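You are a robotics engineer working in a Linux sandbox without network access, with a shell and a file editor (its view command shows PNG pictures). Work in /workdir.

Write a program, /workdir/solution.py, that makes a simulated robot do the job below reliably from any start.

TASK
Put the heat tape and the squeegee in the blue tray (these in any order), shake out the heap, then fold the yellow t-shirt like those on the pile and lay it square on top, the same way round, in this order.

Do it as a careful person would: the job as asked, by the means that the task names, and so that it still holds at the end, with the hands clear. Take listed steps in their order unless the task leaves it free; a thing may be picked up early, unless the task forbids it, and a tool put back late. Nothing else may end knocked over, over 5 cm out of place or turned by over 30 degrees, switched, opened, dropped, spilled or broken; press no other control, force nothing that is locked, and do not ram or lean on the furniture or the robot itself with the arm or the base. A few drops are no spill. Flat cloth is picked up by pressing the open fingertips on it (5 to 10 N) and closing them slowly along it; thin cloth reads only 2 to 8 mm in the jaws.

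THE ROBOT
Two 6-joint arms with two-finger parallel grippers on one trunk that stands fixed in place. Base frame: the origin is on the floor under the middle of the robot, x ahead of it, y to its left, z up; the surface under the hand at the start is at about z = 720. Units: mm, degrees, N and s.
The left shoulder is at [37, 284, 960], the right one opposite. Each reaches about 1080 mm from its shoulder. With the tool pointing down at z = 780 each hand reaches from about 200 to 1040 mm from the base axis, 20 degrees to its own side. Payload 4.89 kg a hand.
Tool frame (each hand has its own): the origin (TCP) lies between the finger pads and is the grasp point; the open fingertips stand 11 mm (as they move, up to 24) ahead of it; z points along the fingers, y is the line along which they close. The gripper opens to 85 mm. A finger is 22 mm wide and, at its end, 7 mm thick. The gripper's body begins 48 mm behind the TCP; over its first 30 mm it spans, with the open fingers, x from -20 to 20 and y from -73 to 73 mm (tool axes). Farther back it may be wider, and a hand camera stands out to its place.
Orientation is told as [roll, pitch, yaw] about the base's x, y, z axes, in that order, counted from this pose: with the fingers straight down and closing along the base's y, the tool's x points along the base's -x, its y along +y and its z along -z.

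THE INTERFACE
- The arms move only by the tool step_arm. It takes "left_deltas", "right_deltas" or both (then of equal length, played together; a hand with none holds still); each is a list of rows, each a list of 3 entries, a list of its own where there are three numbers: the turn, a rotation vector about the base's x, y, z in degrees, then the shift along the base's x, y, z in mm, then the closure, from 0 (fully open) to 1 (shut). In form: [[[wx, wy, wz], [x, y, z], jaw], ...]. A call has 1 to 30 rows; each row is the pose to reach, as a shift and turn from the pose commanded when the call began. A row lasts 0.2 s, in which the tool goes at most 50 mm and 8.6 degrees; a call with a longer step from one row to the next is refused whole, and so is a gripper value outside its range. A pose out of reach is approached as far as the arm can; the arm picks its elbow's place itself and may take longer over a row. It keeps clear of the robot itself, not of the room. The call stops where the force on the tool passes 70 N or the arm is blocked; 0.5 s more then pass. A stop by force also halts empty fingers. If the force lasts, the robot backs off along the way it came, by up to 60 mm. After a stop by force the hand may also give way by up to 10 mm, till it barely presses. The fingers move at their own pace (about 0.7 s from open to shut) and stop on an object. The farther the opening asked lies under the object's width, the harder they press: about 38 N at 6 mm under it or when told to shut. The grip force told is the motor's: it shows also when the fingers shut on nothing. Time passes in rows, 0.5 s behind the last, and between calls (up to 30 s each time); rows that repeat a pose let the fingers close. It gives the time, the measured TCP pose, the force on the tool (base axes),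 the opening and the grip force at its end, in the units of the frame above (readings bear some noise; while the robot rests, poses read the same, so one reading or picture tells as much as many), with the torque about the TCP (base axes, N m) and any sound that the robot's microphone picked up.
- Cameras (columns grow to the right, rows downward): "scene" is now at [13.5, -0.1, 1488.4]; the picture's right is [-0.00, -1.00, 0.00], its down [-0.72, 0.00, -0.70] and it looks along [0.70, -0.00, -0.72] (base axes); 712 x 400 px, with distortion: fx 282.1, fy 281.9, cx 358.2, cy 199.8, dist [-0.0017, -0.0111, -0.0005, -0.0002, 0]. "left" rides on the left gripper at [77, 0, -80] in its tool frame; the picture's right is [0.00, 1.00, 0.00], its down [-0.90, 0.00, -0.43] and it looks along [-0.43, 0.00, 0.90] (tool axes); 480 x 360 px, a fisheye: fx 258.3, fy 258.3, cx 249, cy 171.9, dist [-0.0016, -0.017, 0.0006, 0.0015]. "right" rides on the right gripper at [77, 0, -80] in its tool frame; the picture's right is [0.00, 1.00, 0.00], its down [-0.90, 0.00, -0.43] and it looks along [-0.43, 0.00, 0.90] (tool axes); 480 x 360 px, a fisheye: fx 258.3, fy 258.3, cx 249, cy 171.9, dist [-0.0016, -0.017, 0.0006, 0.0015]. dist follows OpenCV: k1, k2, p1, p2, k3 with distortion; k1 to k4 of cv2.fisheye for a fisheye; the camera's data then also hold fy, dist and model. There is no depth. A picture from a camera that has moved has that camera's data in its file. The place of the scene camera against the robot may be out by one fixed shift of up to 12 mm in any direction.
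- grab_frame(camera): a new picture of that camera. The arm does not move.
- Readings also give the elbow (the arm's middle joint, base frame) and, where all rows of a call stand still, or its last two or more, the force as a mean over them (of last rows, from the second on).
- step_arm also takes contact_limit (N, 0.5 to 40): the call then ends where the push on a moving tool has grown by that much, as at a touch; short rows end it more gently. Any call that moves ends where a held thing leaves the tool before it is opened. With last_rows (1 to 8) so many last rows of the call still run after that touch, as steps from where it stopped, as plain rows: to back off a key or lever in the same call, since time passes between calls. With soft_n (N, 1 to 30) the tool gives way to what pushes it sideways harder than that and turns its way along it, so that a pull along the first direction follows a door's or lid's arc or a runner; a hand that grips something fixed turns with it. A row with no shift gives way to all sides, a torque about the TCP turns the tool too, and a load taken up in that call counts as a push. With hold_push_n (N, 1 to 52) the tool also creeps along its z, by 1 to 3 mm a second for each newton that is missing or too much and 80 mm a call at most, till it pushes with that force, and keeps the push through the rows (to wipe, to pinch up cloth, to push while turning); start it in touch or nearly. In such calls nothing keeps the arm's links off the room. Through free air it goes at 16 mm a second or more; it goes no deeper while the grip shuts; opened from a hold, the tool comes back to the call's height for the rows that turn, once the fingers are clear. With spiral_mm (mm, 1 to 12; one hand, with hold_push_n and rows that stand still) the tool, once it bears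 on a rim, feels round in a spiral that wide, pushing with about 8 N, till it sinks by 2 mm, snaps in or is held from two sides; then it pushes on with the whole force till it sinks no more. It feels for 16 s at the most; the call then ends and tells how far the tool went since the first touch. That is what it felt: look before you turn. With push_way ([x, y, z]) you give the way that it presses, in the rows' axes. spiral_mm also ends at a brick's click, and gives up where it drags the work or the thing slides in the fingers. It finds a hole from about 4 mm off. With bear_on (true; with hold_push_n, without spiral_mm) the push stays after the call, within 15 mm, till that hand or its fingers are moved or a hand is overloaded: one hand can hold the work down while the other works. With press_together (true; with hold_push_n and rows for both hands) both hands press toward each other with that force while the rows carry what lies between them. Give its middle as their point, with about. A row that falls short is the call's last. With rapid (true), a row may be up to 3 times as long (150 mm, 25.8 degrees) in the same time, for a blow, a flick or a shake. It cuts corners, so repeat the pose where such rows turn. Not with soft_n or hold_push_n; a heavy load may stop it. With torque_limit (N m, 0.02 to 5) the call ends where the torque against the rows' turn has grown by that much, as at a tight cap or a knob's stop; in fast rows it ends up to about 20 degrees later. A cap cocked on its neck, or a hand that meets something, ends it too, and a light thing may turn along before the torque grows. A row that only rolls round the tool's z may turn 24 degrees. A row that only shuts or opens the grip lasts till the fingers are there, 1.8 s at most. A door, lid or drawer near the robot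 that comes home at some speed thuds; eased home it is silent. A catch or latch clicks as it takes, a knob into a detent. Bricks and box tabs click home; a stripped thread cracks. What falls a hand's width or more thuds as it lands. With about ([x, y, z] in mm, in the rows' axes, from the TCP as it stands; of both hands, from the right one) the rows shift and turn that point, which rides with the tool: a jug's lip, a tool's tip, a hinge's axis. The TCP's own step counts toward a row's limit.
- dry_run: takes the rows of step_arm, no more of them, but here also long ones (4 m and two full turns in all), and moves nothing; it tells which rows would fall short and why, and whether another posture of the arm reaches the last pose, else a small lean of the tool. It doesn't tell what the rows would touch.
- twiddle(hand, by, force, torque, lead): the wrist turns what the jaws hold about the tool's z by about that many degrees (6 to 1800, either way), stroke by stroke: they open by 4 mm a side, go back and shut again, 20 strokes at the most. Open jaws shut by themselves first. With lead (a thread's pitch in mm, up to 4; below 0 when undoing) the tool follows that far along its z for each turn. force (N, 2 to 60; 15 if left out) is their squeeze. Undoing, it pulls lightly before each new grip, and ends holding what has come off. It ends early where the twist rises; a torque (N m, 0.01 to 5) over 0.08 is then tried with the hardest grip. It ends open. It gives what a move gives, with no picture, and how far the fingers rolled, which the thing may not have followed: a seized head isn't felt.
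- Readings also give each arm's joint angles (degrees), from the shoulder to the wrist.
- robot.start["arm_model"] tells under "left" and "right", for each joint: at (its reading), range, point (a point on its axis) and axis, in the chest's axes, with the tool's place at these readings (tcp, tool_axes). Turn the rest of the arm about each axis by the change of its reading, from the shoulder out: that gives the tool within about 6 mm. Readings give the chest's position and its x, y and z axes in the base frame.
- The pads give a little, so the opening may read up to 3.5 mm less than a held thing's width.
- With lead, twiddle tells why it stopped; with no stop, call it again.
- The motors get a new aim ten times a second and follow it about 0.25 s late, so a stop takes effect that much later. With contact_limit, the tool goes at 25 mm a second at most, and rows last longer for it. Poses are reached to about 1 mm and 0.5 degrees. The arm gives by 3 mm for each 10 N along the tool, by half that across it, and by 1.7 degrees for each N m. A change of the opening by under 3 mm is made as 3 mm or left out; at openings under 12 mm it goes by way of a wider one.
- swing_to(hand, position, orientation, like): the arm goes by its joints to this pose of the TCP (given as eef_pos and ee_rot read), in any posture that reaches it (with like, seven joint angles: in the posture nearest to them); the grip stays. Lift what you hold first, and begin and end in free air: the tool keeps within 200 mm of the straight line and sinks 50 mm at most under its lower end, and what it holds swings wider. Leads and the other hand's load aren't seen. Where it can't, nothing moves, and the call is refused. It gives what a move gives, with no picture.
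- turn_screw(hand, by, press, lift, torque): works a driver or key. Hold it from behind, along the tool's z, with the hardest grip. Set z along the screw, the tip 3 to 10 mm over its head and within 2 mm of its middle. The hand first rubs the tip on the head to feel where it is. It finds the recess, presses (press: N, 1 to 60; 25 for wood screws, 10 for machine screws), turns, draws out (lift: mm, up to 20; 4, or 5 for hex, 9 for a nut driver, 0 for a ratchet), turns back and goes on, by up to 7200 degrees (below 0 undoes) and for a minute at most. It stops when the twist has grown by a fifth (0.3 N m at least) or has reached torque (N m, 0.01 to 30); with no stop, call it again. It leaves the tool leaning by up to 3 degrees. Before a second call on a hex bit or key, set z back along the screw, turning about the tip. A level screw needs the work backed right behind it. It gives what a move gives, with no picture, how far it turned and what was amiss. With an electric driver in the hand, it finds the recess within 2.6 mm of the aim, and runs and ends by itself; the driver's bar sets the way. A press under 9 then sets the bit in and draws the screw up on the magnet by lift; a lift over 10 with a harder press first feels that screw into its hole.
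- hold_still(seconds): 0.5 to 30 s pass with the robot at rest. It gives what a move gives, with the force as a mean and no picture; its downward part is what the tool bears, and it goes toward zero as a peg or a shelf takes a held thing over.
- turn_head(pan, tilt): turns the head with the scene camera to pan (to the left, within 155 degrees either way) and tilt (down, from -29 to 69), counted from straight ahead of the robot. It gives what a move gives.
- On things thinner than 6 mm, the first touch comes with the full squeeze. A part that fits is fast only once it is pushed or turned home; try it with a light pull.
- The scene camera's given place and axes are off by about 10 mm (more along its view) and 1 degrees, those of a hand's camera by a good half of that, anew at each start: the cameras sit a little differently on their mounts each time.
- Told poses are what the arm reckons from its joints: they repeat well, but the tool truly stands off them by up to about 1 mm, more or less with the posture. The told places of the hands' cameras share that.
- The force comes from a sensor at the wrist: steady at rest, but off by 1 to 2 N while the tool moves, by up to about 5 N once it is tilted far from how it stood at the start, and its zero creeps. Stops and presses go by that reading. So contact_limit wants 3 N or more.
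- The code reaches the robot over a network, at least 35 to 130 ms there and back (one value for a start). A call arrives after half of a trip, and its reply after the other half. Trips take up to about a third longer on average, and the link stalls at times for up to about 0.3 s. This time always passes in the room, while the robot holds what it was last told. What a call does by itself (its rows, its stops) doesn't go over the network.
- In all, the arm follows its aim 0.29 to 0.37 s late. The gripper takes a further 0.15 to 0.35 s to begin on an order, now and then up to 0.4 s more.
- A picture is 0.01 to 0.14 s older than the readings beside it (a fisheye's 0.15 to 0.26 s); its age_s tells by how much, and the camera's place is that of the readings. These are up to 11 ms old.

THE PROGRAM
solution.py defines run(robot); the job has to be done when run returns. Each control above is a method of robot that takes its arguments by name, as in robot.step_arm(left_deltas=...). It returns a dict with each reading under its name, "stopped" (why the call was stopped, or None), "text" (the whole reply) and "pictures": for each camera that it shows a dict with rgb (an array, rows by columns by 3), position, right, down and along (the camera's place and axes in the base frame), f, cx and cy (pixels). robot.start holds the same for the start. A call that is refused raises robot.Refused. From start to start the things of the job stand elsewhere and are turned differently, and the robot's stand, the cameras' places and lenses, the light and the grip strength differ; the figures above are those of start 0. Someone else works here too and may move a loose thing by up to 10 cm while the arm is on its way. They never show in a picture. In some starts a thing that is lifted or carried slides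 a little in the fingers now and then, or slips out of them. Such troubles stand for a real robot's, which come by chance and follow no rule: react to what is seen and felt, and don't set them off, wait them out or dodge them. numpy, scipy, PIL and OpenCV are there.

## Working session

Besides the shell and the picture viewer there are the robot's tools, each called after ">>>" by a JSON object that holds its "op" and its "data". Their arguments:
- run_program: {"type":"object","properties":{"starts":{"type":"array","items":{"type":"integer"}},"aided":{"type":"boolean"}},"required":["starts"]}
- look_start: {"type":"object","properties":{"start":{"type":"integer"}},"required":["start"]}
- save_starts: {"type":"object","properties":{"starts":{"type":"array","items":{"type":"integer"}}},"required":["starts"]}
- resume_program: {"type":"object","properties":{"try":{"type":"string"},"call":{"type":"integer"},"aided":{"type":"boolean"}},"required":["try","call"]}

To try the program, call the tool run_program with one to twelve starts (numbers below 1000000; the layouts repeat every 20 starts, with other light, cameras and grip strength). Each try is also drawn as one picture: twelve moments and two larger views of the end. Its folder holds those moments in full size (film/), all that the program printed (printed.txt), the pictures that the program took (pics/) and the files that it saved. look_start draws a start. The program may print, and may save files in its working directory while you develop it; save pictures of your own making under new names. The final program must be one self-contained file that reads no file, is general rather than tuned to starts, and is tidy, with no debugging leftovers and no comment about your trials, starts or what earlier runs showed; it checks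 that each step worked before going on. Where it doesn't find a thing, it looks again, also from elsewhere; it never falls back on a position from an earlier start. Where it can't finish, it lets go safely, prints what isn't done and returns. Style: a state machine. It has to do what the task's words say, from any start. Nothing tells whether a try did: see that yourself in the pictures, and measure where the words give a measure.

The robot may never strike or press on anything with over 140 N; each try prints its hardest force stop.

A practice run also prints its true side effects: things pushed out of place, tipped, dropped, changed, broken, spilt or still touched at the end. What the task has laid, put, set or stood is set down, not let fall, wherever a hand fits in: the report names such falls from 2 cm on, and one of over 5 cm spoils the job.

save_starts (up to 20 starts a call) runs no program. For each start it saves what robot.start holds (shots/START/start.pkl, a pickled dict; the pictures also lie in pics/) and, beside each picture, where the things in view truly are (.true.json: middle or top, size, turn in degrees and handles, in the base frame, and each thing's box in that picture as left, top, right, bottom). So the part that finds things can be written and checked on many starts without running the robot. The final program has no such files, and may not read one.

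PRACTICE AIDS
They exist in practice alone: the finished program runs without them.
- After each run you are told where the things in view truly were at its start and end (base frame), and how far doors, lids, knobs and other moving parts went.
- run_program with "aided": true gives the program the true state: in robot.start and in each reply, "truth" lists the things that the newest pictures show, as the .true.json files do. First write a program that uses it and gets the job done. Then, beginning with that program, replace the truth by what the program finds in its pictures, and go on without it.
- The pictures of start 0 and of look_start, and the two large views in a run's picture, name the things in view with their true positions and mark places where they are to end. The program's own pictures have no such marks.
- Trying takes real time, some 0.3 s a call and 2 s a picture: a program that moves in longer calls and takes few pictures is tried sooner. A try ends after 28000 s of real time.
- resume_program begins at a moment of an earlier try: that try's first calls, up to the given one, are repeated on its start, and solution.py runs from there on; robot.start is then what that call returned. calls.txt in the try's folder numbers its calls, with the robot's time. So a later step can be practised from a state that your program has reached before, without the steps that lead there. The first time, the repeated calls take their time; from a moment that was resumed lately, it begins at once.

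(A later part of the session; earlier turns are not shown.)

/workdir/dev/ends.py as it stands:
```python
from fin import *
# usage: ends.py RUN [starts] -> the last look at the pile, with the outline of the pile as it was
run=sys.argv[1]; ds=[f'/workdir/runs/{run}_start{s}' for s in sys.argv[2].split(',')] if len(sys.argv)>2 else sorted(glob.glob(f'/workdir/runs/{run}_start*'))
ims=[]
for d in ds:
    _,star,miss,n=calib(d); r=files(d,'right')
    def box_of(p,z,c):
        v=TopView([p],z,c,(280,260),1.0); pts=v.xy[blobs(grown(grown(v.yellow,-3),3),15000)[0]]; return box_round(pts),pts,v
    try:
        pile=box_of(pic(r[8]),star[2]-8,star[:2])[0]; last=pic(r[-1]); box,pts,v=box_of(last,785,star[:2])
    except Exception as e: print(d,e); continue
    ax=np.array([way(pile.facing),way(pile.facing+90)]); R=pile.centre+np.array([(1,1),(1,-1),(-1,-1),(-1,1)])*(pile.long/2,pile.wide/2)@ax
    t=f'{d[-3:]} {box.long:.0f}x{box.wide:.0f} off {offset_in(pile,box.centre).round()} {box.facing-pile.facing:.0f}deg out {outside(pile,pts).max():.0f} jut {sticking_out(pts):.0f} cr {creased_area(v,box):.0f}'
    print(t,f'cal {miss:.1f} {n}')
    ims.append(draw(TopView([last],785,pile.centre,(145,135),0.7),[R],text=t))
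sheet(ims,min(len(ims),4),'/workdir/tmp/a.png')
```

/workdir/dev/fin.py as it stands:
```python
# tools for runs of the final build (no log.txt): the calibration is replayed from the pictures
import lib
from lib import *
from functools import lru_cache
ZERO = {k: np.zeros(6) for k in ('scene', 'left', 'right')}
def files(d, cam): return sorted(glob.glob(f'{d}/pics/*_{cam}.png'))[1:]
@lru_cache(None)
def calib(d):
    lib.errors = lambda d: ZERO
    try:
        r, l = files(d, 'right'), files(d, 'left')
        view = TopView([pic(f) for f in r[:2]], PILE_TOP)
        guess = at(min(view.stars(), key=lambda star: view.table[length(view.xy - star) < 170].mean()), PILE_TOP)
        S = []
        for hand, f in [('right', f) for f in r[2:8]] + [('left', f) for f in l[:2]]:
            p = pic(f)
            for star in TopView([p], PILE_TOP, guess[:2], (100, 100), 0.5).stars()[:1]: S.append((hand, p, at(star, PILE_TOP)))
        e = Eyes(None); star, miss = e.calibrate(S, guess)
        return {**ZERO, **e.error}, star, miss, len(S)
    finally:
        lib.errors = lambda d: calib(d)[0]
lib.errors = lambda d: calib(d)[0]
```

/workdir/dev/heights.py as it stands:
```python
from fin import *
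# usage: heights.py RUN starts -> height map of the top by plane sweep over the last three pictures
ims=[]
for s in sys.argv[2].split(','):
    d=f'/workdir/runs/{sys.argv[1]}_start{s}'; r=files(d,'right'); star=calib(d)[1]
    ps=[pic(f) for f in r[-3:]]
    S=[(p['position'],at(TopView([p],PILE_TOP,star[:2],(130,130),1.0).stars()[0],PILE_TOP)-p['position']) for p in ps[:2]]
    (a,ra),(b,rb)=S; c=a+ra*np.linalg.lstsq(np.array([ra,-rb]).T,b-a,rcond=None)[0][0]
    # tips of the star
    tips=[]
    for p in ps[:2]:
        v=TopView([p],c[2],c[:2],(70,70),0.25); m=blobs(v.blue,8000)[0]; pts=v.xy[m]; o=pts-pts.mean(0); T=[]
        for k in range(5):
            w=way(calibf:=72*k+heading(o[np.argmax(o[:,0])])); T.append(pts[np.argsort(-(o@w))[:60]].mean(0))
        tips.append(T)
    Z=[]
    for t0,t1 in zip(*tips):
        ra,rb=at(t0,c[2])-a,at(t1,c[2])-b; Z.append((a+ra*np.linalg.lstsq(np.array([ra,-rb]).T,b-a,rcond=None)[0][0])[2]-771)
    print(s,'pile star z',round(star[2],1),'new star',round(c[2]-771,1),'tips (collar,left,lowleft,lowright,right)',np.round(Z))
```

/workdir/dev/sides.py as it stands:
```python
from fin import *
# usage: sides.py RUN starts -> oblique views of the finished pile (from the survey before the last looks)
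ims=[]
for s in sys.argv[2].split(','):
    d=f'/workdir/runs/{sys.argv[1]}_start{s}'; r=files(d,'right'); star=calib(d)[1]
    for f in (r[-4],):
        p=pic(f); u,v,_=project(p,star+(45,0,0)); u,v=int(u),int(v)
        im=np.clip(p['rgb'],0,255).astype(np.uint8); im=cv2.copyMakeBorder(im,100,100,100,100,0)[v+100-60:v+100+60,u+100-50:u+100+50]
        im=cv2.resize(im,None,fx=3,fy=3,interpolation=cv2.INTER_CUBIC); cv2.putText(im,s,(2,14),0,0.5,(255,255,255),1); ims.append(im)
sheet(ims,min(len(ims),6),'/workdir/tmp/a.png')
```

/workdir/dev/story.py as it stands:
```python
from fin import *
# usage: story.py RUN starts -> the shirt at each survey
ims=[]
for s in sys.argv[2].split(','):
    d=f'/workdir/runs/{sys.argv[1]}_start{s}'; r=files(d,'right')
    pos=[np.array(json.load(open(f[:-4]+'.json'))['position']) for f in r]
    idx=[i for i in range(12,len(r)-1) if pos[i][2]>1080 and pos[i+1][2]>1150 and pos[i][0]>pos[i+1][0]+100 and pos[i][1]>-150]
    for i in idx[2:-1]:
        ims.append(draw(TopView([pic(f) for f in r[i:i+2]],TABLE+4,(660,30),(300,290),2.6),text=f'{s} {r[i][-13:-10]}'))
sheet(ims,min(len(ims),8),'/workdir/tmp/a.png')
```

>>> {"op": "run_program", "data": {"starts": [226,236,237,238,239,240,241,242,243,244,245,246]}}

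```text
start 226: the program ran to its end; ended at 407 s after 234 calls; force stops 0; side effects: none; picture: runs/024_start226/film.png
truly, at the start (base frame, mm): heat tape middle [766.0, -332.0, 739.0], turned -97.0 degrees; tee tray top [858.0, -404.0, 733.0], turned -97.0 degrees; squeegee middle [752.0, -441.0, 740.0], turned -97.0 degrees; yellow t-shirt middle [647.0, 35.0, 748.0], its own corners (two of the hem, then the upper outer ends) [[696.0, -9.0, 722.0], [708.0, 82.0, 722.0], [692.0, 120.0, 721.0], [652.0, -58.0, 721.0]], the middle of its top edge [567.0, 97.0, 722.0], 20% lying open; folded yellow t-shirt middle [582.0, -372.0, 760.0], turned -96.0 degrees; shirt board middle [679.0, -381.0, 724.0], turned -97.0 degrees; folded yellow t-shirt middle [581.0, -374.0, 739.0], turned -99.0 degrees; napkin middle [702.0, 403.0, 738.0], its own corners [[626.0, 484.0, 725.0], [630.0, 325.0, 724.0], [775.0, 313.0, 734.0], [775.0, 483.0, 725.0]], 36% lying open; blue tray middle [858.0, -404.0, 744.0], turned -97.0 degrees; white bin middle [702.0, 405.0, 740.0], turned -90.0 degrees
truly, at the end (base frame, mm): heat tape middle [863.0, -371.0, 743.0], turned -97.0 degrees; tee tray top [858.0, -404.0, 733.0], turned -97.0 degrees; squeegee middle [852.0, -441.0, 744.0], turned -97.0 degrees; yellow t-shirt middle [576.0, -370.0, 783.0], its own corners (two of the hem, then the upper outer ends) [[671.0, -345.0, 783.0], [677.0, -441.0, 775.0], [584.0, -415.0, 783.0], [571.0, -326.0, 786.0]], the middle of its top edge [692.0, -373.0, 772.0], 28% lying open; folded yellow t-shirt middle [582.0, -372.0, 760.0], turned -96.0 degrees; folded yellow t-shirt middle [581.0, -374.0, 739.0], turned -99.0 degrees; shirt board middle [679.0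, -381.0, 724.0], turned -97.0 degrees; napkin middle [702.0, 403.0, 738.0], its own corners [[626.0, 484.0, 725.0], [630.0, 325.0, 724.0], [775.0, 313.0, 734.0], [775.0, 483.0, 725.0]], 36% lying open; white bin middle [702.0, 405.0, 740.0], turned -90.0 degrees
Done.

start 236: the program ran to its end; ended at 530 s after 289 calls; force stops 0; side effects: none; picture: runs/024_start236/film.png
truly, at the start (base frame, mm): heat tape middle [745.0, -298.0, 739.0], turned -98.0 degrees; tee tray top [835.0, -372.0, 733.0], turned -98.0 degrees; squeegee middle [729.0, -407.0, 740.0], turned -98.0 degrees; yellow t-shirt middle [632.0, 36.0, 748.0], its own corners (two of the hem, then the upper outer ends) [[590.0, -15.0, 722.0], [682.0, -23.0, 722.0], [719.0, -7.0, 721.0], [539.0, 28.0, 721.0]], the middle of its top edge [692.0, 118.0, 722.0], 20% lying open; folded yellow t-shirt middle [560.0, -335.0, 760.0], turned -97.0 degrees; folded yellow t-shirt middle [558.0, -337.0, 739.0], turned -100.0 degrees; shirt board middle [657.0, -346.0, 724.0], turned -98.0 degrees; napkin middle [701.0, 403.0, 738.0], its own corners [[625.0, 484.0, 725.0], [630.0, 325.0, 724.0], [775.0, 314.0, 734.0], [774.0, 483.0, 725.0]], 36% lying open; white bin middle [702.0, 405.0, 740.0], turned -90.0 degrees; blue tray middle [835.0, -372.0, 744.0], turned -98.0 degrees
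truly, at the end (base frame, mm): heat tape middle [841.0, -340.0, 743.0], turned -98.0 degrees; tee tray top [835.0, -372.0, 733.0], turned -98.0 degrees; squeegee middle [830.0, -410.0, 744.0], turned -98.0 degrees; yellow t-shirt middle [555.0, -334.0, 784.0], its own corners (two of the hem, then the upper outer ends) [[654.0, -301.0, 779.0], [656.0, -402.0, 776.0], [556.0, -352.0, 785.0], [607.0, -285.0, 790.0]], the middle of its top edge [666.0, -354.0, 772.0], 27% lying open; folded yellow t-shirt middle [560.0, -335.0, 760.0], turned -97.0 degrees; folded yellow t-shirt middle [558.0, -337.0, 739.0], turned -100.0 degrees; shirt board middle [657.0, -346.0, 724.0], turned -98.0 degrees; napkin middle [701.0, 403.0, 738.0], its own corners [[625.0, 484.0, 725.0], [630.0, 325.0, 724.0], [775.0, 314.0, 734.0], [774.0, 483.0, 725.0]], 36% lying open; white bin middle [702.0, 405.0, 740.0], turned -90.0 degrees
Setback: the squeegee is not between the fingers.
Done.

start 237: the program ran to its end; ended at 446 s after 259 calls; force stops 0; side effects: none; picture: runs/024_start237/film.png
truly, at the start (base frame, mm): heat tape middle [775.0, -341.0, 739.0], turned -97.0 degrees; tee tray top [867.0, -413.0, 733.0], turned -97.0 degrees; squeegee middle [762.0, -450.0, 740.0], turned -97.0 degrees; yellow t-shirt middle [647.0, 51.0, 748.0], its own corners (two of the hem, then the upper outer ends) [[683.0, 106.0, 722.0], [591.0, 104.0, 722.0], [556.0, 83.0, 721.0], [738.0, 69.0, 721.0]], the middle of its top edge [597.0, -38.0, 722.0], 20% lying open; folded yellow t-shirt middle [592.0, -381.0, 760.0], turned -96.0 degrees; shirt board middle [689.0, -390.0, 724.0], turned -97.0 degrees; folded yellow t-shirt middle [590.0, -383.0, 739.0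], turned -99.0 degrees; blue tray middle [867.0, -413.0, 744.0], turned -97.0 degrees; napkin middle [701.0, 403.0, 738.0], its own corners [[625.0, 484.0, 725.0], [630.0, 325.0, 724.0], [775.0, 314.0, 734.0], [774.0, 483.0, 725.0]], 36% lying open; white bin middle [702.0, 405.0, 740.0], turned -90.0 degrees
truly, at the end (base frame, mm): heat tape middle [872.0, -380.0, 743.0], turned -97.0 degrees; tee tray top [867.0, -413.0, 733.0], turned -97.0 degrees; squeegee middle [862.0, -450.0, 744.0], turned -97.0 degrees; yellow t-shirt middle [587.0, -376.0, 786.0], its own corners (two of the hem, then the upper outer ends) [[680.0, -362.0, 780.0], [686.0, -426.0, 776.0], [598.0, -417.0, 783.0], [622.0, -325.0, 783.0]], the middle of its top edge [699.0, -377.0, 772.0], 26% lying open; folded yellow t-shirt middle [592.0, -381.0, 760.0], turned -96.0 degrees; folded yellow t-shirt middle [590.0, -383.0, 739.0], turned -99.0 degrees; napkin middle [701.0, 403.0, 738.0], its own corners [[625.0, 484.0, 725.0], [630.0, 325.0, 724.0], [775.0, 314.0, 734.0], [774.0, 483.0, 725.0]], 36% lying open; shirt board middle [689.0, -390.0, 724.0], turned -97.0 degrees; white bin middle [702.0, 405.0, 740.0], turned -90.0 degrees
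Setback: the arms were stopped: stopped in row 12 (left hand): the held thing left the tool; the commanded pose is now the measured one.
Setback: the arms were stopped: stopped in row 10 (left hand): the held thing left the tool; the commanded pose is now the measured one.
Done.

start 238: the program ran to its end; ended at 453 s after 259 calls; force stops 0; side effects: none; picture: runs/024_start238/film.png
truly, at the start (base frame, mm): heat tape middle [779.0, -298.0, 739.0], turned -96.0 degrees; tee tray top [872.0, -369.0, 733.0], turned -96.0 degrees; squeegee middle [767.0, -408.0, 740.0], turned -96.0 degrees; yellow t-shirt middle [633.0, 51.0, 748.0], its own corners (two of the hem, then the upper outer ends) [[582.0, 92.0, 722.0], [574.0, 1.0, 722.0], [590.0, -36.0, 721.0], [625.0, 143.0, 721.0]], the middle of its top edge [715.0, -9.0, 722.0], 21% lying open; folded yellow t-shirt middle [596.0, -341.0, 760.0], turned -95.0 degrees; folded yellow t-shirt middle [594.0, -343.0, 739.0], turned -98.0 degrees; shirt board middle [693.0, -349.0, 724.0], turned -96.0 degrees; blue tray middle [872.0, -369.0, 744.0], turned -96.0 degrees; napkin middle [702.0, 403.0, 738.0], its own corners [[626.0, 484.0, 725.0], [630.0, 325.0, 724.0], [775.0, 313.0, 734.0], [775.0, 483.0, 725.0]], 36% lying open; white bin middle [702.0, 405.0, 740.0], turned -90.0 degrees
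truly, at the end (base frame, mm): heat tape middle [876.0, -336.0, 743.0], turned -96.0 degrees; tee tray top [872.0, -369.0, 733.0], turned -96.0 degrees; squeegee middle [867.0, -407.0, 744.0], turned -97.0 degrees; yellow t-shirt middle [590.0, -341.0, 784.0], its own corners (two of the hem, then the upper outer ends) [[693.0, -306.0, 779.0], [686.0, -379.0, 778.0], [612.0, -378.0, 779.0], [619.0, -285.0, 787.0]], the middle of its top edge [701.0, -350.0, 772.0], 27% lying open; folded yellow t-shirt middle [596.0, -341.0, 760.0], turned -95.0 degrees; folded yellow t-shirt middle [594.0, -343.0, 739.0], turned -98.0 degrees; napkin middle [702.0, 403.0, 738.0], its own corners [[626.0, 484.0, 725.0], [630.0, 325.0, 724.0], [775.0, 313.0, 734.0], [775.0, 483.0, 725.0]], 36% lying open; white bin middle [702.0, 405.0, 740.0], turned -90.0 degrees; shirt board middle [693.0, -349.0, 724.0], turned -96.0 degrees
Done.

start 239: the program ran to its end; ended at 815 s after 399 calls; force stops 0; side effects: none; picture: runs/024_start239/film.png
truly, at the start (base frame, mm): heat tape middle [726.0, -281.0, 739.0], turned -91.0 degrees; tee tray top [825.0, -343.0, 733.0], turned -91.0 degrees; squeegee middle [724.0, -391.0, 740.0], turned -91.0 degrees; yellow t-shirt middle [630.0, 40.0, 748.0], its own corners (two of the hem, then the upper outer ends) [[569.0, 14.0, 722.0], [646.0, -36.0, 722.0], [687.0, -38.0, 721.0], [544.0, 76.0, 721.0]], the middle of its top edge [721.0, 86.0, 722.0], 20% lying open; folded yellow t-shirt middle [548.0, -342.0, 760.0], turned -90.0 degrees; folded yellow t-shirt middle [546.0, -339.0, 739.0], turned -92.0 degrees; shirt board middle [645.0, -340.0, 724.0], turned -91.0 degrees; napkin middle [702.0, 403.0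, 738.0], its own corners [[626.0, 484.0, 725.0], [630.0, 325.0, 724.0], [775.0, 313.0, 734.0], [775.0, 483.0, 725.0]], 36% lying open; white bin middle [702.0, 405.0, 740.0], turned -90.0 degrees; blue tray middle [825.0, -343.0, 744.0], turned -91.0 degrees
truly, at the end (base frame, mm): heat tape middle [829.0, -310.0, 743.0], turned -91.0 degrees; tee tray top [825.0, -343.0, 733.0], turned -91.0 degrees; squeegee middle [825.0, -381.0, 744.0], turned -91.0 degrees; yellow t-shirt middle [538.0, -339.0, 784.0], its own corners (two of the hem, then the upper outer ends) [[643.0, -305.0, 776.0], [633.0, -362.0, 786.0], [581.0, -393.0, 784.0], [566.0, -291.0, 780.0]], the middle of its top edge [650.0, -323.0, 774.0], 26% lying open; folded yellow t-shirt middle [548.0, -342.0, 760.0], turned -90.0 degrees; folded yellow t-shirt middle [546.0, -339.0, 739.0], turned -92.0 degrees; shirt board middle [645.0, -340.0, 724.0], turned -91.0 degrees; napkin middle [702.0, 403.0, 738.0], its own corners [[626.0, 484.0, 725.0], [630.0, 325.0, 724.0], [775.0, 313.0, 734.0], [775.0, 483.0, 725.0]], 36% lying open; white bin middle [702.0, 405.0, 740.0], turned -90.0 degrees
Done.

start 240: the program ran to its end; ended at 421 s after 241 calls; force stops 0; side effects: none; picture: runs/024_start240/film.png
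truly, at the start (base frame, mm): heat tape middle [756.0, -331.0, 739.0], turned -102.0 degrees; tee tray top [842.0, -410.0, 733.0], turned -102.0 degrees; squeegee middle [734.0, -438.0, 740.0], turned -102.0 degrees; yellow t-shirt middle [630.0, 46.0, 748.0], its own corners (two of the hem, then the upper outer ends) [[565.0, 59.0, 722.0], [601.0, -26.0, 722.0], [634.0, -50.0, 721.0], [579.0, 124.0, 721.0]], the middle of its top edge [731.0, 33.0, 722.0], 20% lying open; folded yellow t-shirt middle [570.0, -356.0, 760.0], turned -101.0 degrees; shirt board middle [666.0, -373.0, 724.0], turned -102.0 degrees; folded yellow t-shirt middle [568.0, -356.0, 739.0], turned -103.0 degrees; napkin middle [702.0, 403.0, 738.0], its own corners [[626.0, 484.0, 725.0], [630.0, 325.0, 724.0], [775.0, 313.0, 734.0], [775.0, 483.0, 725.0]], 36% lying open; blue tray middle [842.0, -410.0, 744.0], turned -102.0 degrees; white bin middle [702.0, 405.0, 740.0], turned -90.0 degrees
truly, at the end (base frame, mm): heat tape middle [849.0, -378.0, 743.0], turned -102.0 degrees; tee tray top [842.0, -410.0, 733.0], turned -102.0 degrees; squeegee middle [833.0, -447.0, 744.0], turned -102.0 degrees; yellow t-shirt middle [563.0, -351.0, 784.0], its own corners (two of the hem, then the upper outer ends) [[667.0, -322.0, 776.0], [659.0, -398.0, 782.0], [560.0, -385.0, 779.0], [599.0, -303.0, 779.0]], the middle of its top edge [676.0, -369.0, 772.0], 27% lying open; folded yellow t-shirt middle [570.0, -356.0, 760.0], turned -101.0 degrees; folded yellow t-shirt middle [568.0, -356.0, 739.0], turned -103.0 degrees; shirt board middle [666.0, -373.0, 724.0], turned -102.0 degrees; napkin middle [702.0, 403.0, 738.0], its own corners [[626.0, 484.0, 725.0], [630.0, 325.0, 724.0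], [775.0, 313.0, 734.0], [775.0, 483.0, 725.0]], 36% lying open; white bin middle [702.0, 405.0, 740.0], turned -90.0 degrees
Done.

start 241: the program ran to its end; ended at 498 s after 267 calls; force stops 0; side effects: none; picture: runs/024_start241/film.png
truly, at the start (base frame, mm): heat tape middle [777.0, -285.0, 739.0], turned -94.0 degrees; tee tray top [873.0, -351.0, 733.0], turned -94.0 degrees; squeegee middle [770.0, -395.0, 740.0], turned -94.0 degrees; yellow t-shirt middle [635.0, 52.0, 748.0], its own corners (two of the hem, then the upper outer ends) [[596.0, 105.0, 722.0], [565.0, 18.0, 722.0], [573.0, -22.0, 721.0], [650.0, 144.0, 721.0]], the middle of its top edge [701.0, -25.0, 722.0], 20% lying open; folded yellow t-shirt middle [596.0, -337.0, 760.0], turned -92.0 degrees; shirt board middle [693.0, -340.0, 724.0], turned -94.0 degrees; folded yellow t-shirt middle [595.0, -336.0, 739.0], turned -95.0 degrees; blue tray middle [873.0, -351.0, 744.0], turned -94.0 degrees; napkin middle [702.0, 403.0, 738.0], its own corners [[626.0, 484.0, 725.0], [630.0, 325.0, 724.0], [775.0, 313.0, 734.0], [775.0, 483.0, 725.0]], 36% lying open; white bin middle [702.0, 405.0, 740.0], turned -90.0 degrees
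truly, at the end (base frame, mm): heat tape middle [876.0, -318.0, 743.0], turned -94.0 degrees; tee tray top [873.0, -351.0, 733.0], turned -94.0 degrees; squeegee middle [871.0, -389.0, 744.0], turned -93.0 degrees; yellow t-shirt middle [585.0, -334.0, 784.0], its own corners (two of the hem, then the upper outer ends) [[685.0, -300.0, 775.0], [681.0, -357.0, 777.0], [606.0, -369.0, 782.0], [617.0, -302.0, 781.0]], the middle of its top edge [699.0, -333.0, 772.0], 26% lying open; folded yellow t-shirt middle [596.0, -337.0, 760.0], turned -92.0 degrees; folded yellow t-shirt middle [595.0, -336.0, 739.0], turned -95.0 degrees; napkin middle [702.0, 403.0, 738.0], its own corners [[626.0, 484.0, 725.0], [630.0, 325.0, 724.0], [775.0, 313.0, 734.0], [775.0, 483.0, 725.0]], 36% lying open; white bin middle [702.0, 405.0, 740.0], turned -90.0 degrees; shirt board middle [693.0, -340.0, 724.0], turned -94.0 degrees
Done.

start 242: the program ran to its end; ended at 820 s after 418 calls; force stops 0; side effects: none; picture: runs/024_start242/film.png
truly, at the start (base frame, mm): heat tape middle [747.0, -279.0, 739.0], turned -90.0 degrees; tee tray top [847.0, -340.0, 733.0], turned -90.0 degrees; squeegee middle [747.0, -389.0, 740.0], turned -90.0 degrees; yellow t-shirt middle [641.0, 54.0, 748.0], its own corners (two of the hem, then the upper outer ends) [[642.0, 119.0, 722.0], [566.0, 68.0, 722.0], [548.0, 32.0, 721.0], [709.0, 118.0, 721.0]], the middle of its top edge [647.0, -48.0, 722.0], 20% lying open; folded yellow t-shirt middle [570.0, -341.0, 760.0], turned -89.0 degrees; folded yellow t-shirt middle [568.0, -338.0, 739.0], turned -92.0 degrees; napkin middle [702.0, 403.0, 738.0], its own corners [[626.0, 484.0, 725.0], [630.0, 325.0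, 724.0], [775.0, 313.0, 734.0], [775.0, 483.0, 725.0]], 36% lying open; white bin middle [702.0, 405.0, 740.0], turned -90.0 degrees; shirt board middle [667.0, -339.0, 724.0], turned -90.0 degrees
truly, at the end (base frame, mm): heat tape middle [848.0, -307.0, 743.0], turned -90.0 degrees; tee tray top [847.0, -340.0, 733.0], turned -90.0 degrees; squeegee middle [847.0, -377.0, 744.0], turned -91.0 degrees; yellow t-shirt middle [567.0, -337.0, 784.0], its own corners (two of the hem, then the upper outer ends) [[667.0, -278.0, 780.0], [667.0, -371.0, 776.0], [606.0, -392.0, 783.0], [572.0, -331.0, 783.0]], the middle of its top edge [681.0, -322.0, 772.0], 27% lying open; folded yellow t-shirt middle [570.0, -341.0, 760.0], turned -89.0 degrees; folded yellow t-shirt middle [568.0, -338.0, 739.0], turned -92.0 degrees; napkin middle [702.0, 403.0, 738.0], its own corners [[626.0, 484.0, 725.0], [630.0, 325.0, 724.0], [775.0, 313.0, 734.0], [775.0, 483.0, 725.0]], 36% lying open; shirt board middle [667.0, -339.0, 724.0], turned -90.0 degrees; white bin middle [702.0, 405.0, 740.0], turned -90.0 degrees
Done.

start 243: the program ran to its end; ended at 878 s after 462 calls; force stops 0; side effects: none; picture: runs/024_start243/film.png
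truly, at the start (base frame, mm): heat tape middle [745.0, -290.0, 739.0], turned -90.0 degrees; tee tray top [845.0, -350.0, 733.0], turned -90.0 degrees; squeegee middle [745.0, -400.0, 740.0], turned -90.0 degrees; yellow t-shirt middle [648.0, 50.0, 748.0], its own corners (two of the hem, then the upper outer ends) [[690.0, 100.0, 722.0], [599.0, 110.0, 722.0], [562.0, 94.0, 721.0], [741.0, 56.0, 721.0]], the middle of its top edge [587.0, -32.0, 722.0], 21% lying open; folded yellow t-shirt middle [568.0, -354.0, 760.0], turned -89.0 degrees; shirt board middle [665.0, -350.0, 724.0], turned -90.0 degrees; folded yellow t-shirt middle [566.0, -350.0, 739.0], turned -91.0 degrees; napkin middle [702.0, 403.0, 738.0], its own corners [[626.0, 484.0, 725.0], [630.0, 325.0, 724.0], [775.0, 313.0, 734.0], [775.0, 483.0, 725.0]], 36% lying open; white bin middle [702.0, 405.0, 740.0], turned -90.0 degrees; blue tray middle [845.0, -350.0, 744.0], turned -90.0 degrees
truly, at the end (base frame, mm): heat tape middle [846.0, -317.0, 743.0], turned -73.0 degrees; tee tray top [845.0, -350.0, 733.0], turned -90.0 degrees; squeegee middle [845.0, -387.0, 744.0], turned -90.0 degrees; yellow t-shirt middle [557.0, -352.0, 785.0], its own corners (two of the hem, then the upper outer ends) [[664.0, -312.0, 780.0], [660.0, -379.0, 782.0], [571.0, -379.0, 788.0], [579.0, -332.0, 785.0]], the middle of its top edge [669.0, -344.0, 777.0], 25% lying open; folded yellow t-shirt middle [567.0, -354.0, 760.0], turned -89.0 degrees; folded yellow t-shirt middle [566.0, -350.0, 739.0], turned -91.0 degrees; shirt board middle [665.0, -350.0, 724.0], turned -90.0 degrees; napkin middle [702.0, 403.0, 738.0], its own corners [[626.0, 484.0, 725.0], [630.0, 325.0, 724.0], [775.0, 313.0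, 734.0], [775.0, 483.0, 725.0]], 36% lying open; white bin middle [702.0, 405.0, 740.0], turned -90.0 degrees
Setback: something is in the way of the fingers at the heat tape.
Done.

start 244: the program ran to its end; ended at 504 s after 264 calls; force stops 0; side effects: none; picture: runs/024_start244/film.png
truly, at the start (base frame, mm): heat tape middle [745.0, -280.0, 739.0], turned -89.0 degrees; tee tray top [846.0, -338.0, 733.0], turned -89.0 degrees; squeegee middle [747.0, -390.0, 740.0], turned -89.0 degrees; yellow t-shirt middle [649.0, 49.0, 748.0], its own corners (two of the hem, then the upper outer ends) [[698.0, 92.0, 722.0], [609.0, 115.0, 722.0], [570.0, 104.0, 721.0], [742.0, 41.0, 721.0]], the middle of its top edge [577.0, -23.0, 722.0], 21% lying open; folded yellow t-shirt middle [569.0, -346.0, 760.0], turned -88.0 degrees; folded yellow t-shirt middle [568.0, -342.0, 739.0], turned -90.0 degrees; napkin middle [702.0, 403.0, 738.0], its own corners [[626.0, 484.0, 725.0], [630.0, 325.0, 724.0], [775.0, 313.0, 734.0], [775.0, 483.0, 725.0]], 36% lying open; white bin middle [702.0, 405.0, 740.0], turned -90.0 degrees; shirt board middle [666.0, -341.0, 724.0], turned -89.0 degrees; blue tray middle [846.0, -338.0, 744.0], turned -89.0 degrees
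truly, at the end (base frame, mm): heat tape middle [847.0, -305.0, 743.0], turned -89.0 degrees; tee tray top [846.0, -338.0, 733.0], turned -89.0 degrees; squeegee middle [847.0, -376.0, 744.0], turned -89.0 degrees; yellow t-shirt middle [562.0, -344.0, 783.0], its own corners (two of the hem, then the upper outer ends) [[656.0, -294.0, 777.0], [673.0, -369.0, 782.0], [587.0, -387.0, 781.0], [604.0, -276.0, 782.0]], the middle of its top edge [674.0, -340.0, 774.0], 27% lying open; folded yellow t-shirt middle [569.0, -346.0, 760.0], turned -88.0 degrees; folded yellow t-shirt middle [568.0, -342.0, 739.0], turned -90.0 degrees; napkin middle [702.0, 403.0, 738.0], its own corners [[626.0, 484.0, 725.0], [630.0, 325.0, 724.0], [775.0, 313.0, 734.0], [775.0, 483.0, 725.0]], 36% lying open; shirt board middle [666.0, -341.0, 724.0], turned -89.0 degrees; white bin middle [702.0, 405.0, 740.0], turned -90.0 degrees
Setback: the right hand holds no cloth.
Done.

start 245: the program ran to its end; ended at 405 s after 237 calls; force stops 0; side effects: none; picture: runs/024_start245/film.png
truly, at the start (base frame, mm): heat tape middle [747.0, -296.0, 739.0], turned -93.0 degrees; tee tray top [843.0, -361.0, 733.0], turned -93.0 degrees; squeegee middle [740.0, -405.0, 740.0], turned -93.0 degrees; yellow t-shirt middle [642.0, 32.0, 748.0], its own corners (two of the hem, then the upper outer ends) [[660.0, -31.0, 722.0], [718.0, 39.0, 722.0], [726.0, 79.0, 721.0], [595.0, -49.0, 721.0]], the middle of its top edge [607.0, 128.0, 722.0], 20% lying open; folded yellow t-shirt middle [566.0, -348.0, 760.0], turned -92.0 degrees; folded yellow t-shirt middle [564.0, -347.0, 739.0], turned -95.0 degrees; shirt board middle [663.0, -351.0, 724.0], turned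 -93.0 degrees; napkin middle [702.0, 403.0, 738.0], its own corners [[626.0, 484.0, 725.0], [630.0, 325.0, 724.0], [775.0, 313.0, 734.0], [775.0, 483.0, 725.0]], 36% lying open; white bin middle [702.0, 405.0, 740.0], turned -90.0 degrees; blue tray middle [843.0, -361.0, 744.0], turned -93.0 degrees
truly, at the end (base frame, mm): heat tape middle [846.0, -329.0, 743.0], turned -93.0 degrees; tee tray top [843.0, -361.0, 733.0], turned -93.0 degrees; squeegee middle [842.0, -399.0, 744.0], turned -93.0 degrees; yellow t-shirt middle [554.0, -352.0, 785.0], its own corners (two of the hem, then the upper outer ends) [[666.0, -324.0, 781.0], [654.0, -384.0, 776.0], [557.0, -385.0, 781.0], [550.0, -320.0, 786.0]], the middle of its top edge [664.0, -358.0, 774.0], 25% lying open; folded yellow t-shirt middle [566.0, -348.0, 760.0], turned -92.0 degrees; folded yellow t-shirt middle [564.0, -347.0, 739.0], turned -95.0 degrees; shirt board middle [663.0, -351.0, 724.0], turned -93.0 degrees; napkin middle [702.0, 403.0, 738.0], its own corners [[626.0, 484.0, 725.0], [630.0, 325.0, 724.0], [775.0, 313.0, 734.0], [775.0, 483.0, 725.0]], 36% lying open; white bin middle [702.0, 405.0, 740.0], turned -90.0 degrees
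Done.

start 246: the program ran to its end; ended at 409 s after 239 calls; force stops 0; side effects: none; picture: runs/024_start246/film.png
truly, at the start (base frame, mm): heat tape middle [766.0, -332.0, 739.0], turned -97.0 degrees; tee tray top [858.0, -404.0, 733.0], turned -97.0 degrees; squeegee middle [752.0, -441.0, 740.0], turned -97.0 degrees; yellow t-shirt middle [647.0, 35.0, 748.0], its own corners (two of the hem, then the upper outer ends) [[696.0, -9.0, 722.0], [708.0, 82.0, 722.0], [692.0, 120.0, 721.0], [652.0, -58.0, 721.0]], the middle of its top edge [567.0, 97.0, 722.0], 20% lying open; folded yellow t-shirt middle [582.0, -372.0, 760.0], turned -96.0 degrees; folded yellow t-shirt middle [581.0, -374.0, 739.0], turned -99.0 degrees; napkin middle [702.0, 403.0, 738.0], its own corners [[626.0, 484.0, 725.0], [630.0, 325.0, 724.0], [775.0, 313.0, 734.0], [775.0, 483.0, 725.0]], 36% lying open; shirt board middle [679.0, -381.0, 724.0], turned -97.0 degrees; white bin middle [702.0, 405.0, 740.0], turned -90.0 degrees; blue tray middle [858.0, -404.0, 744.0], turned -97.0 degrees
truly, at the end (base frame, mm): heat tape middle [864.0, -372.0, 743.0], turned -97.0 degrees; tee tray top [858.0, -404.0, 733.0], turned -97.0 degrees; squeegee middle [852.0, -441.0, 744.0], turned -97.0 degrees; yellow t-shirt middle [577.0, -372.0, 783.0], its own corners (two of the hem, then the upper outer ends) [[671.0, -345.0, 779.0], [683.0, -414.0, 776.0], [590.0, -434.0, 781.0], [568.0, -334.0, 780.0]], the middle of its top edge [694.0, -386.0, 772.0], 27% lying open; folded yellow t-shirt middle [582.0, -372.0, 760.0], turned -96.0 degrees; folded yellow t-shirt middle [581.0, -374.0, 739.0], turned -99.0 degrees; shirt board middle [679.0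, -381.0, 724.0], turned -97.0 degrees; napkin middle [702.0, 403.0, 738.0], its own corners [[626.0, 484.0, 725.0], [630.0, 325.0, 724.0], [775.0, 313.0, 734.0], [775.0, 483.0, 725.0]], 36% lying open; white bin middle [702.0, 405.0, 740.0], turned -90.0 degrees
Done.
```

```bash
cd /workdir/dev; python3 sides.py 024 226,236,237,238,239,240,241,242,243,244,245,246 && cp ../tmp/a.png ../tmp/b.png && python3 ends.py 024 && python3 heights.py 024 226,236,237,238,239,240,241,242,243,244,245,246
```

```text
226 234x189 off [ 4. -1.] -2deg out 6 jut 4 cr 0 cal 0.6 8
236 229x186 off [ 5. -6.] -1deg out 9 jut 5 cr 0 cal 0.6 8
237 227x180 off [-0.  0.] 4deg out 5 jut 7 cr 0 cal 0.4 8
238 225x178 off [ 1. -2.] -0deg out 0 jut 2 cr 0 cal 0.5 8
239 223x182 off [-0.  3.] 3deg out 5 jut 5 cr 0 cal 0.6 8
240 228x181 off [3. 3.] 2deg out 3 jut 4 cr 0 cal 0.4 8
241 224x177 off [-0.  1.] 3deg out 1 jut 2 cr 0 cal 0.4 8
242 233x191 off [1. 1.] 8deg out 16 jut 10 cr 5 cal 0.4 8
243 225x179 off [1. 5.] 1deg out 4 jut 7 cr 17 cal 0.4 8
244 230x179 off [3. 1.] 3deg out 8 jut 3 cr 0 cal 0.4 8
245 228x178 off [ 1. -2.] -1deg out 3 jut 3 cr 0 cal 0.5 8
246 233x182 off [ 4. -2.] 2deg out 9 jut 1 cr 0 cal 0.4 8
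226 pile star z 762.5 new star 23.5 tips (collar,left,lowleft,lowright,right) [33. 22. 22. 17. 21.]
236 pile star z 764.3 new star 23.9 tips (collar,left,lowleft,lowright,right) [30. 25. 21. 21. 21.]
237 pile star z 764.2 new star 27.8 tips (collar,left,lowleft,lowright,right) [37. 25. 23. 25. 26.]
238 pile star z 763.9 new star 24.5 tips (collar,left,lowleft,lowright,right) [32. 28. 25. 17. 17.]
239 pile star z 763.8 new star 26.3 tips (collar,left,lowleft,lowright,right) [36. 22. 24. 23. 26.]
240 pile star z 763.7 new star 24.9 tips (collar,left,lowleft,lowright,right) [32. 24. 25. 19. 21.]
241 pile star z 763.8 new star 26.1 tips (collar,left,lowleft,lowright,right) [38. 21. 23. 25. 24.]
242 pile star z 763.8 new star 24.4 tips (collar,left,lowleft,lowright,right) [35. 18. 23. 26. 25.]
243 pile star z 764.7 new star 28.8 tips (collar,left,lowleft,lowright,right) [40. 21. 26. 27. 26.]
244 pile star z 764.2 new star 22.7 tips (collar,left,lowleft,lowright,right) [33. 20. 22. 18. 17.]
245 pile star z 764.1 new star 26.1 tips (collar,left,lowleft,lowright,right) [38. 19. 21. 24. 24.]
246 pile star z 763.9 new star 26.8 tips (collar,left,lowleft,lowright,right) [31. 30. 24. 25. 23.]
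```

View /workdir/tmp/a.png

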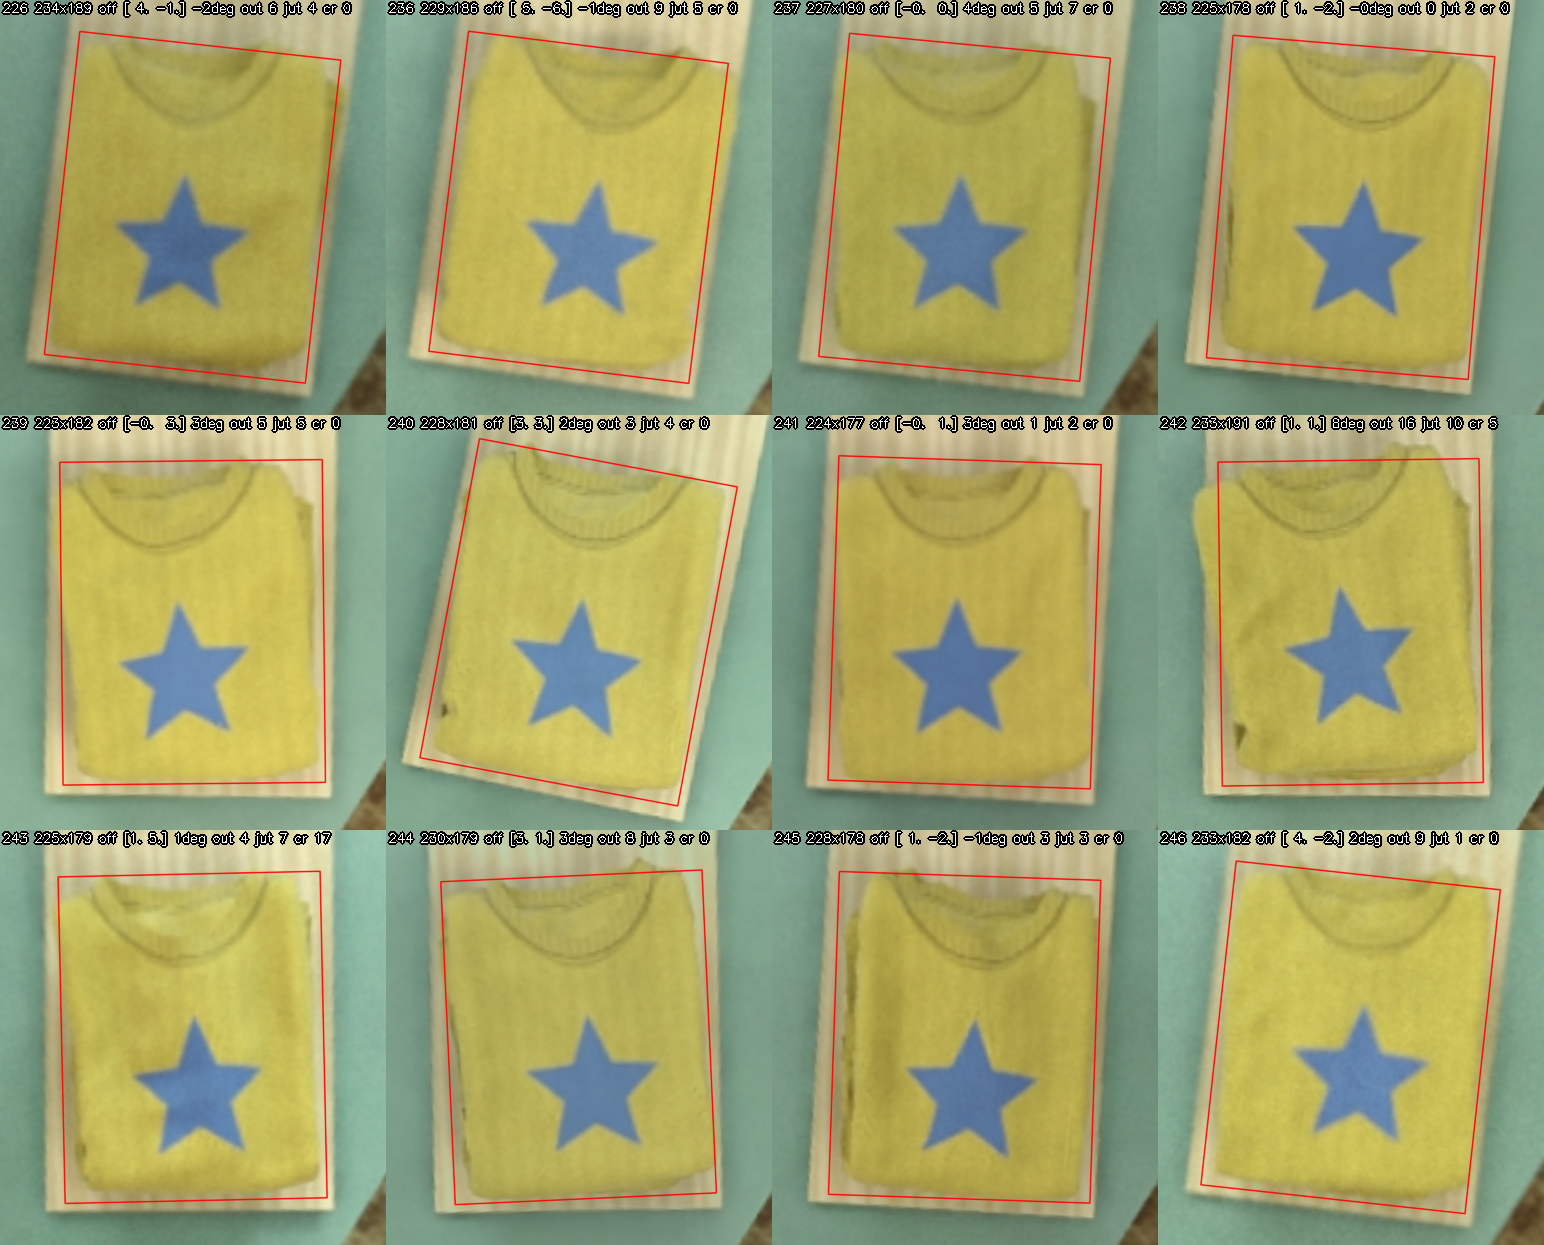

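View /workdir/tmp/b.png

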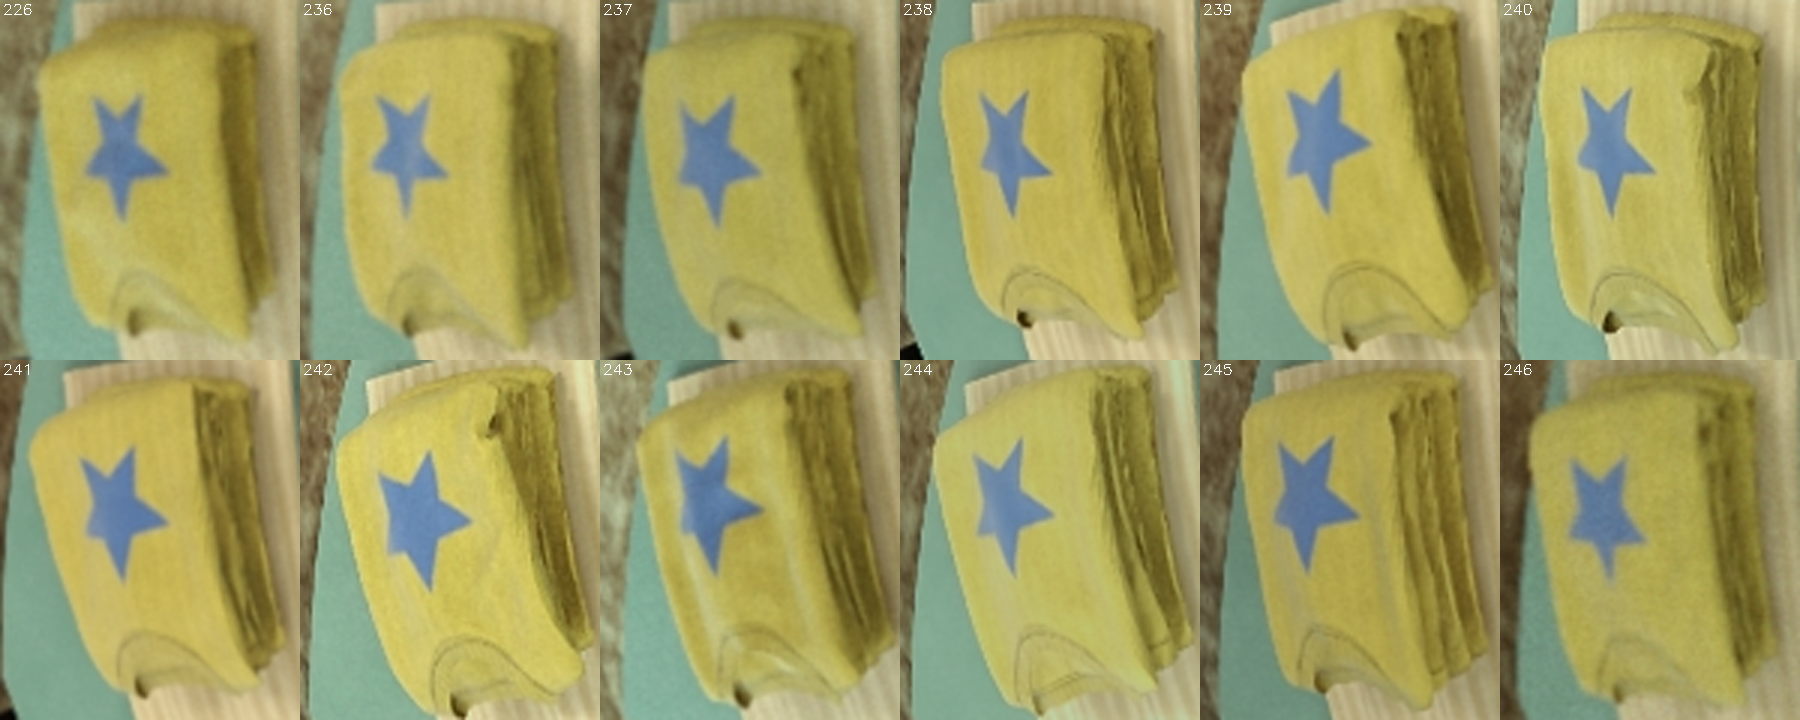

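```bash
cd /workdir/dev && sed -i 's/(300,290),2.6)/(300,290),3.2)/; s/min(len(ims),8)/min(len(ims),10)/' story.py && python3 story.py 024 239,242,243
```

```text
(no output)
```

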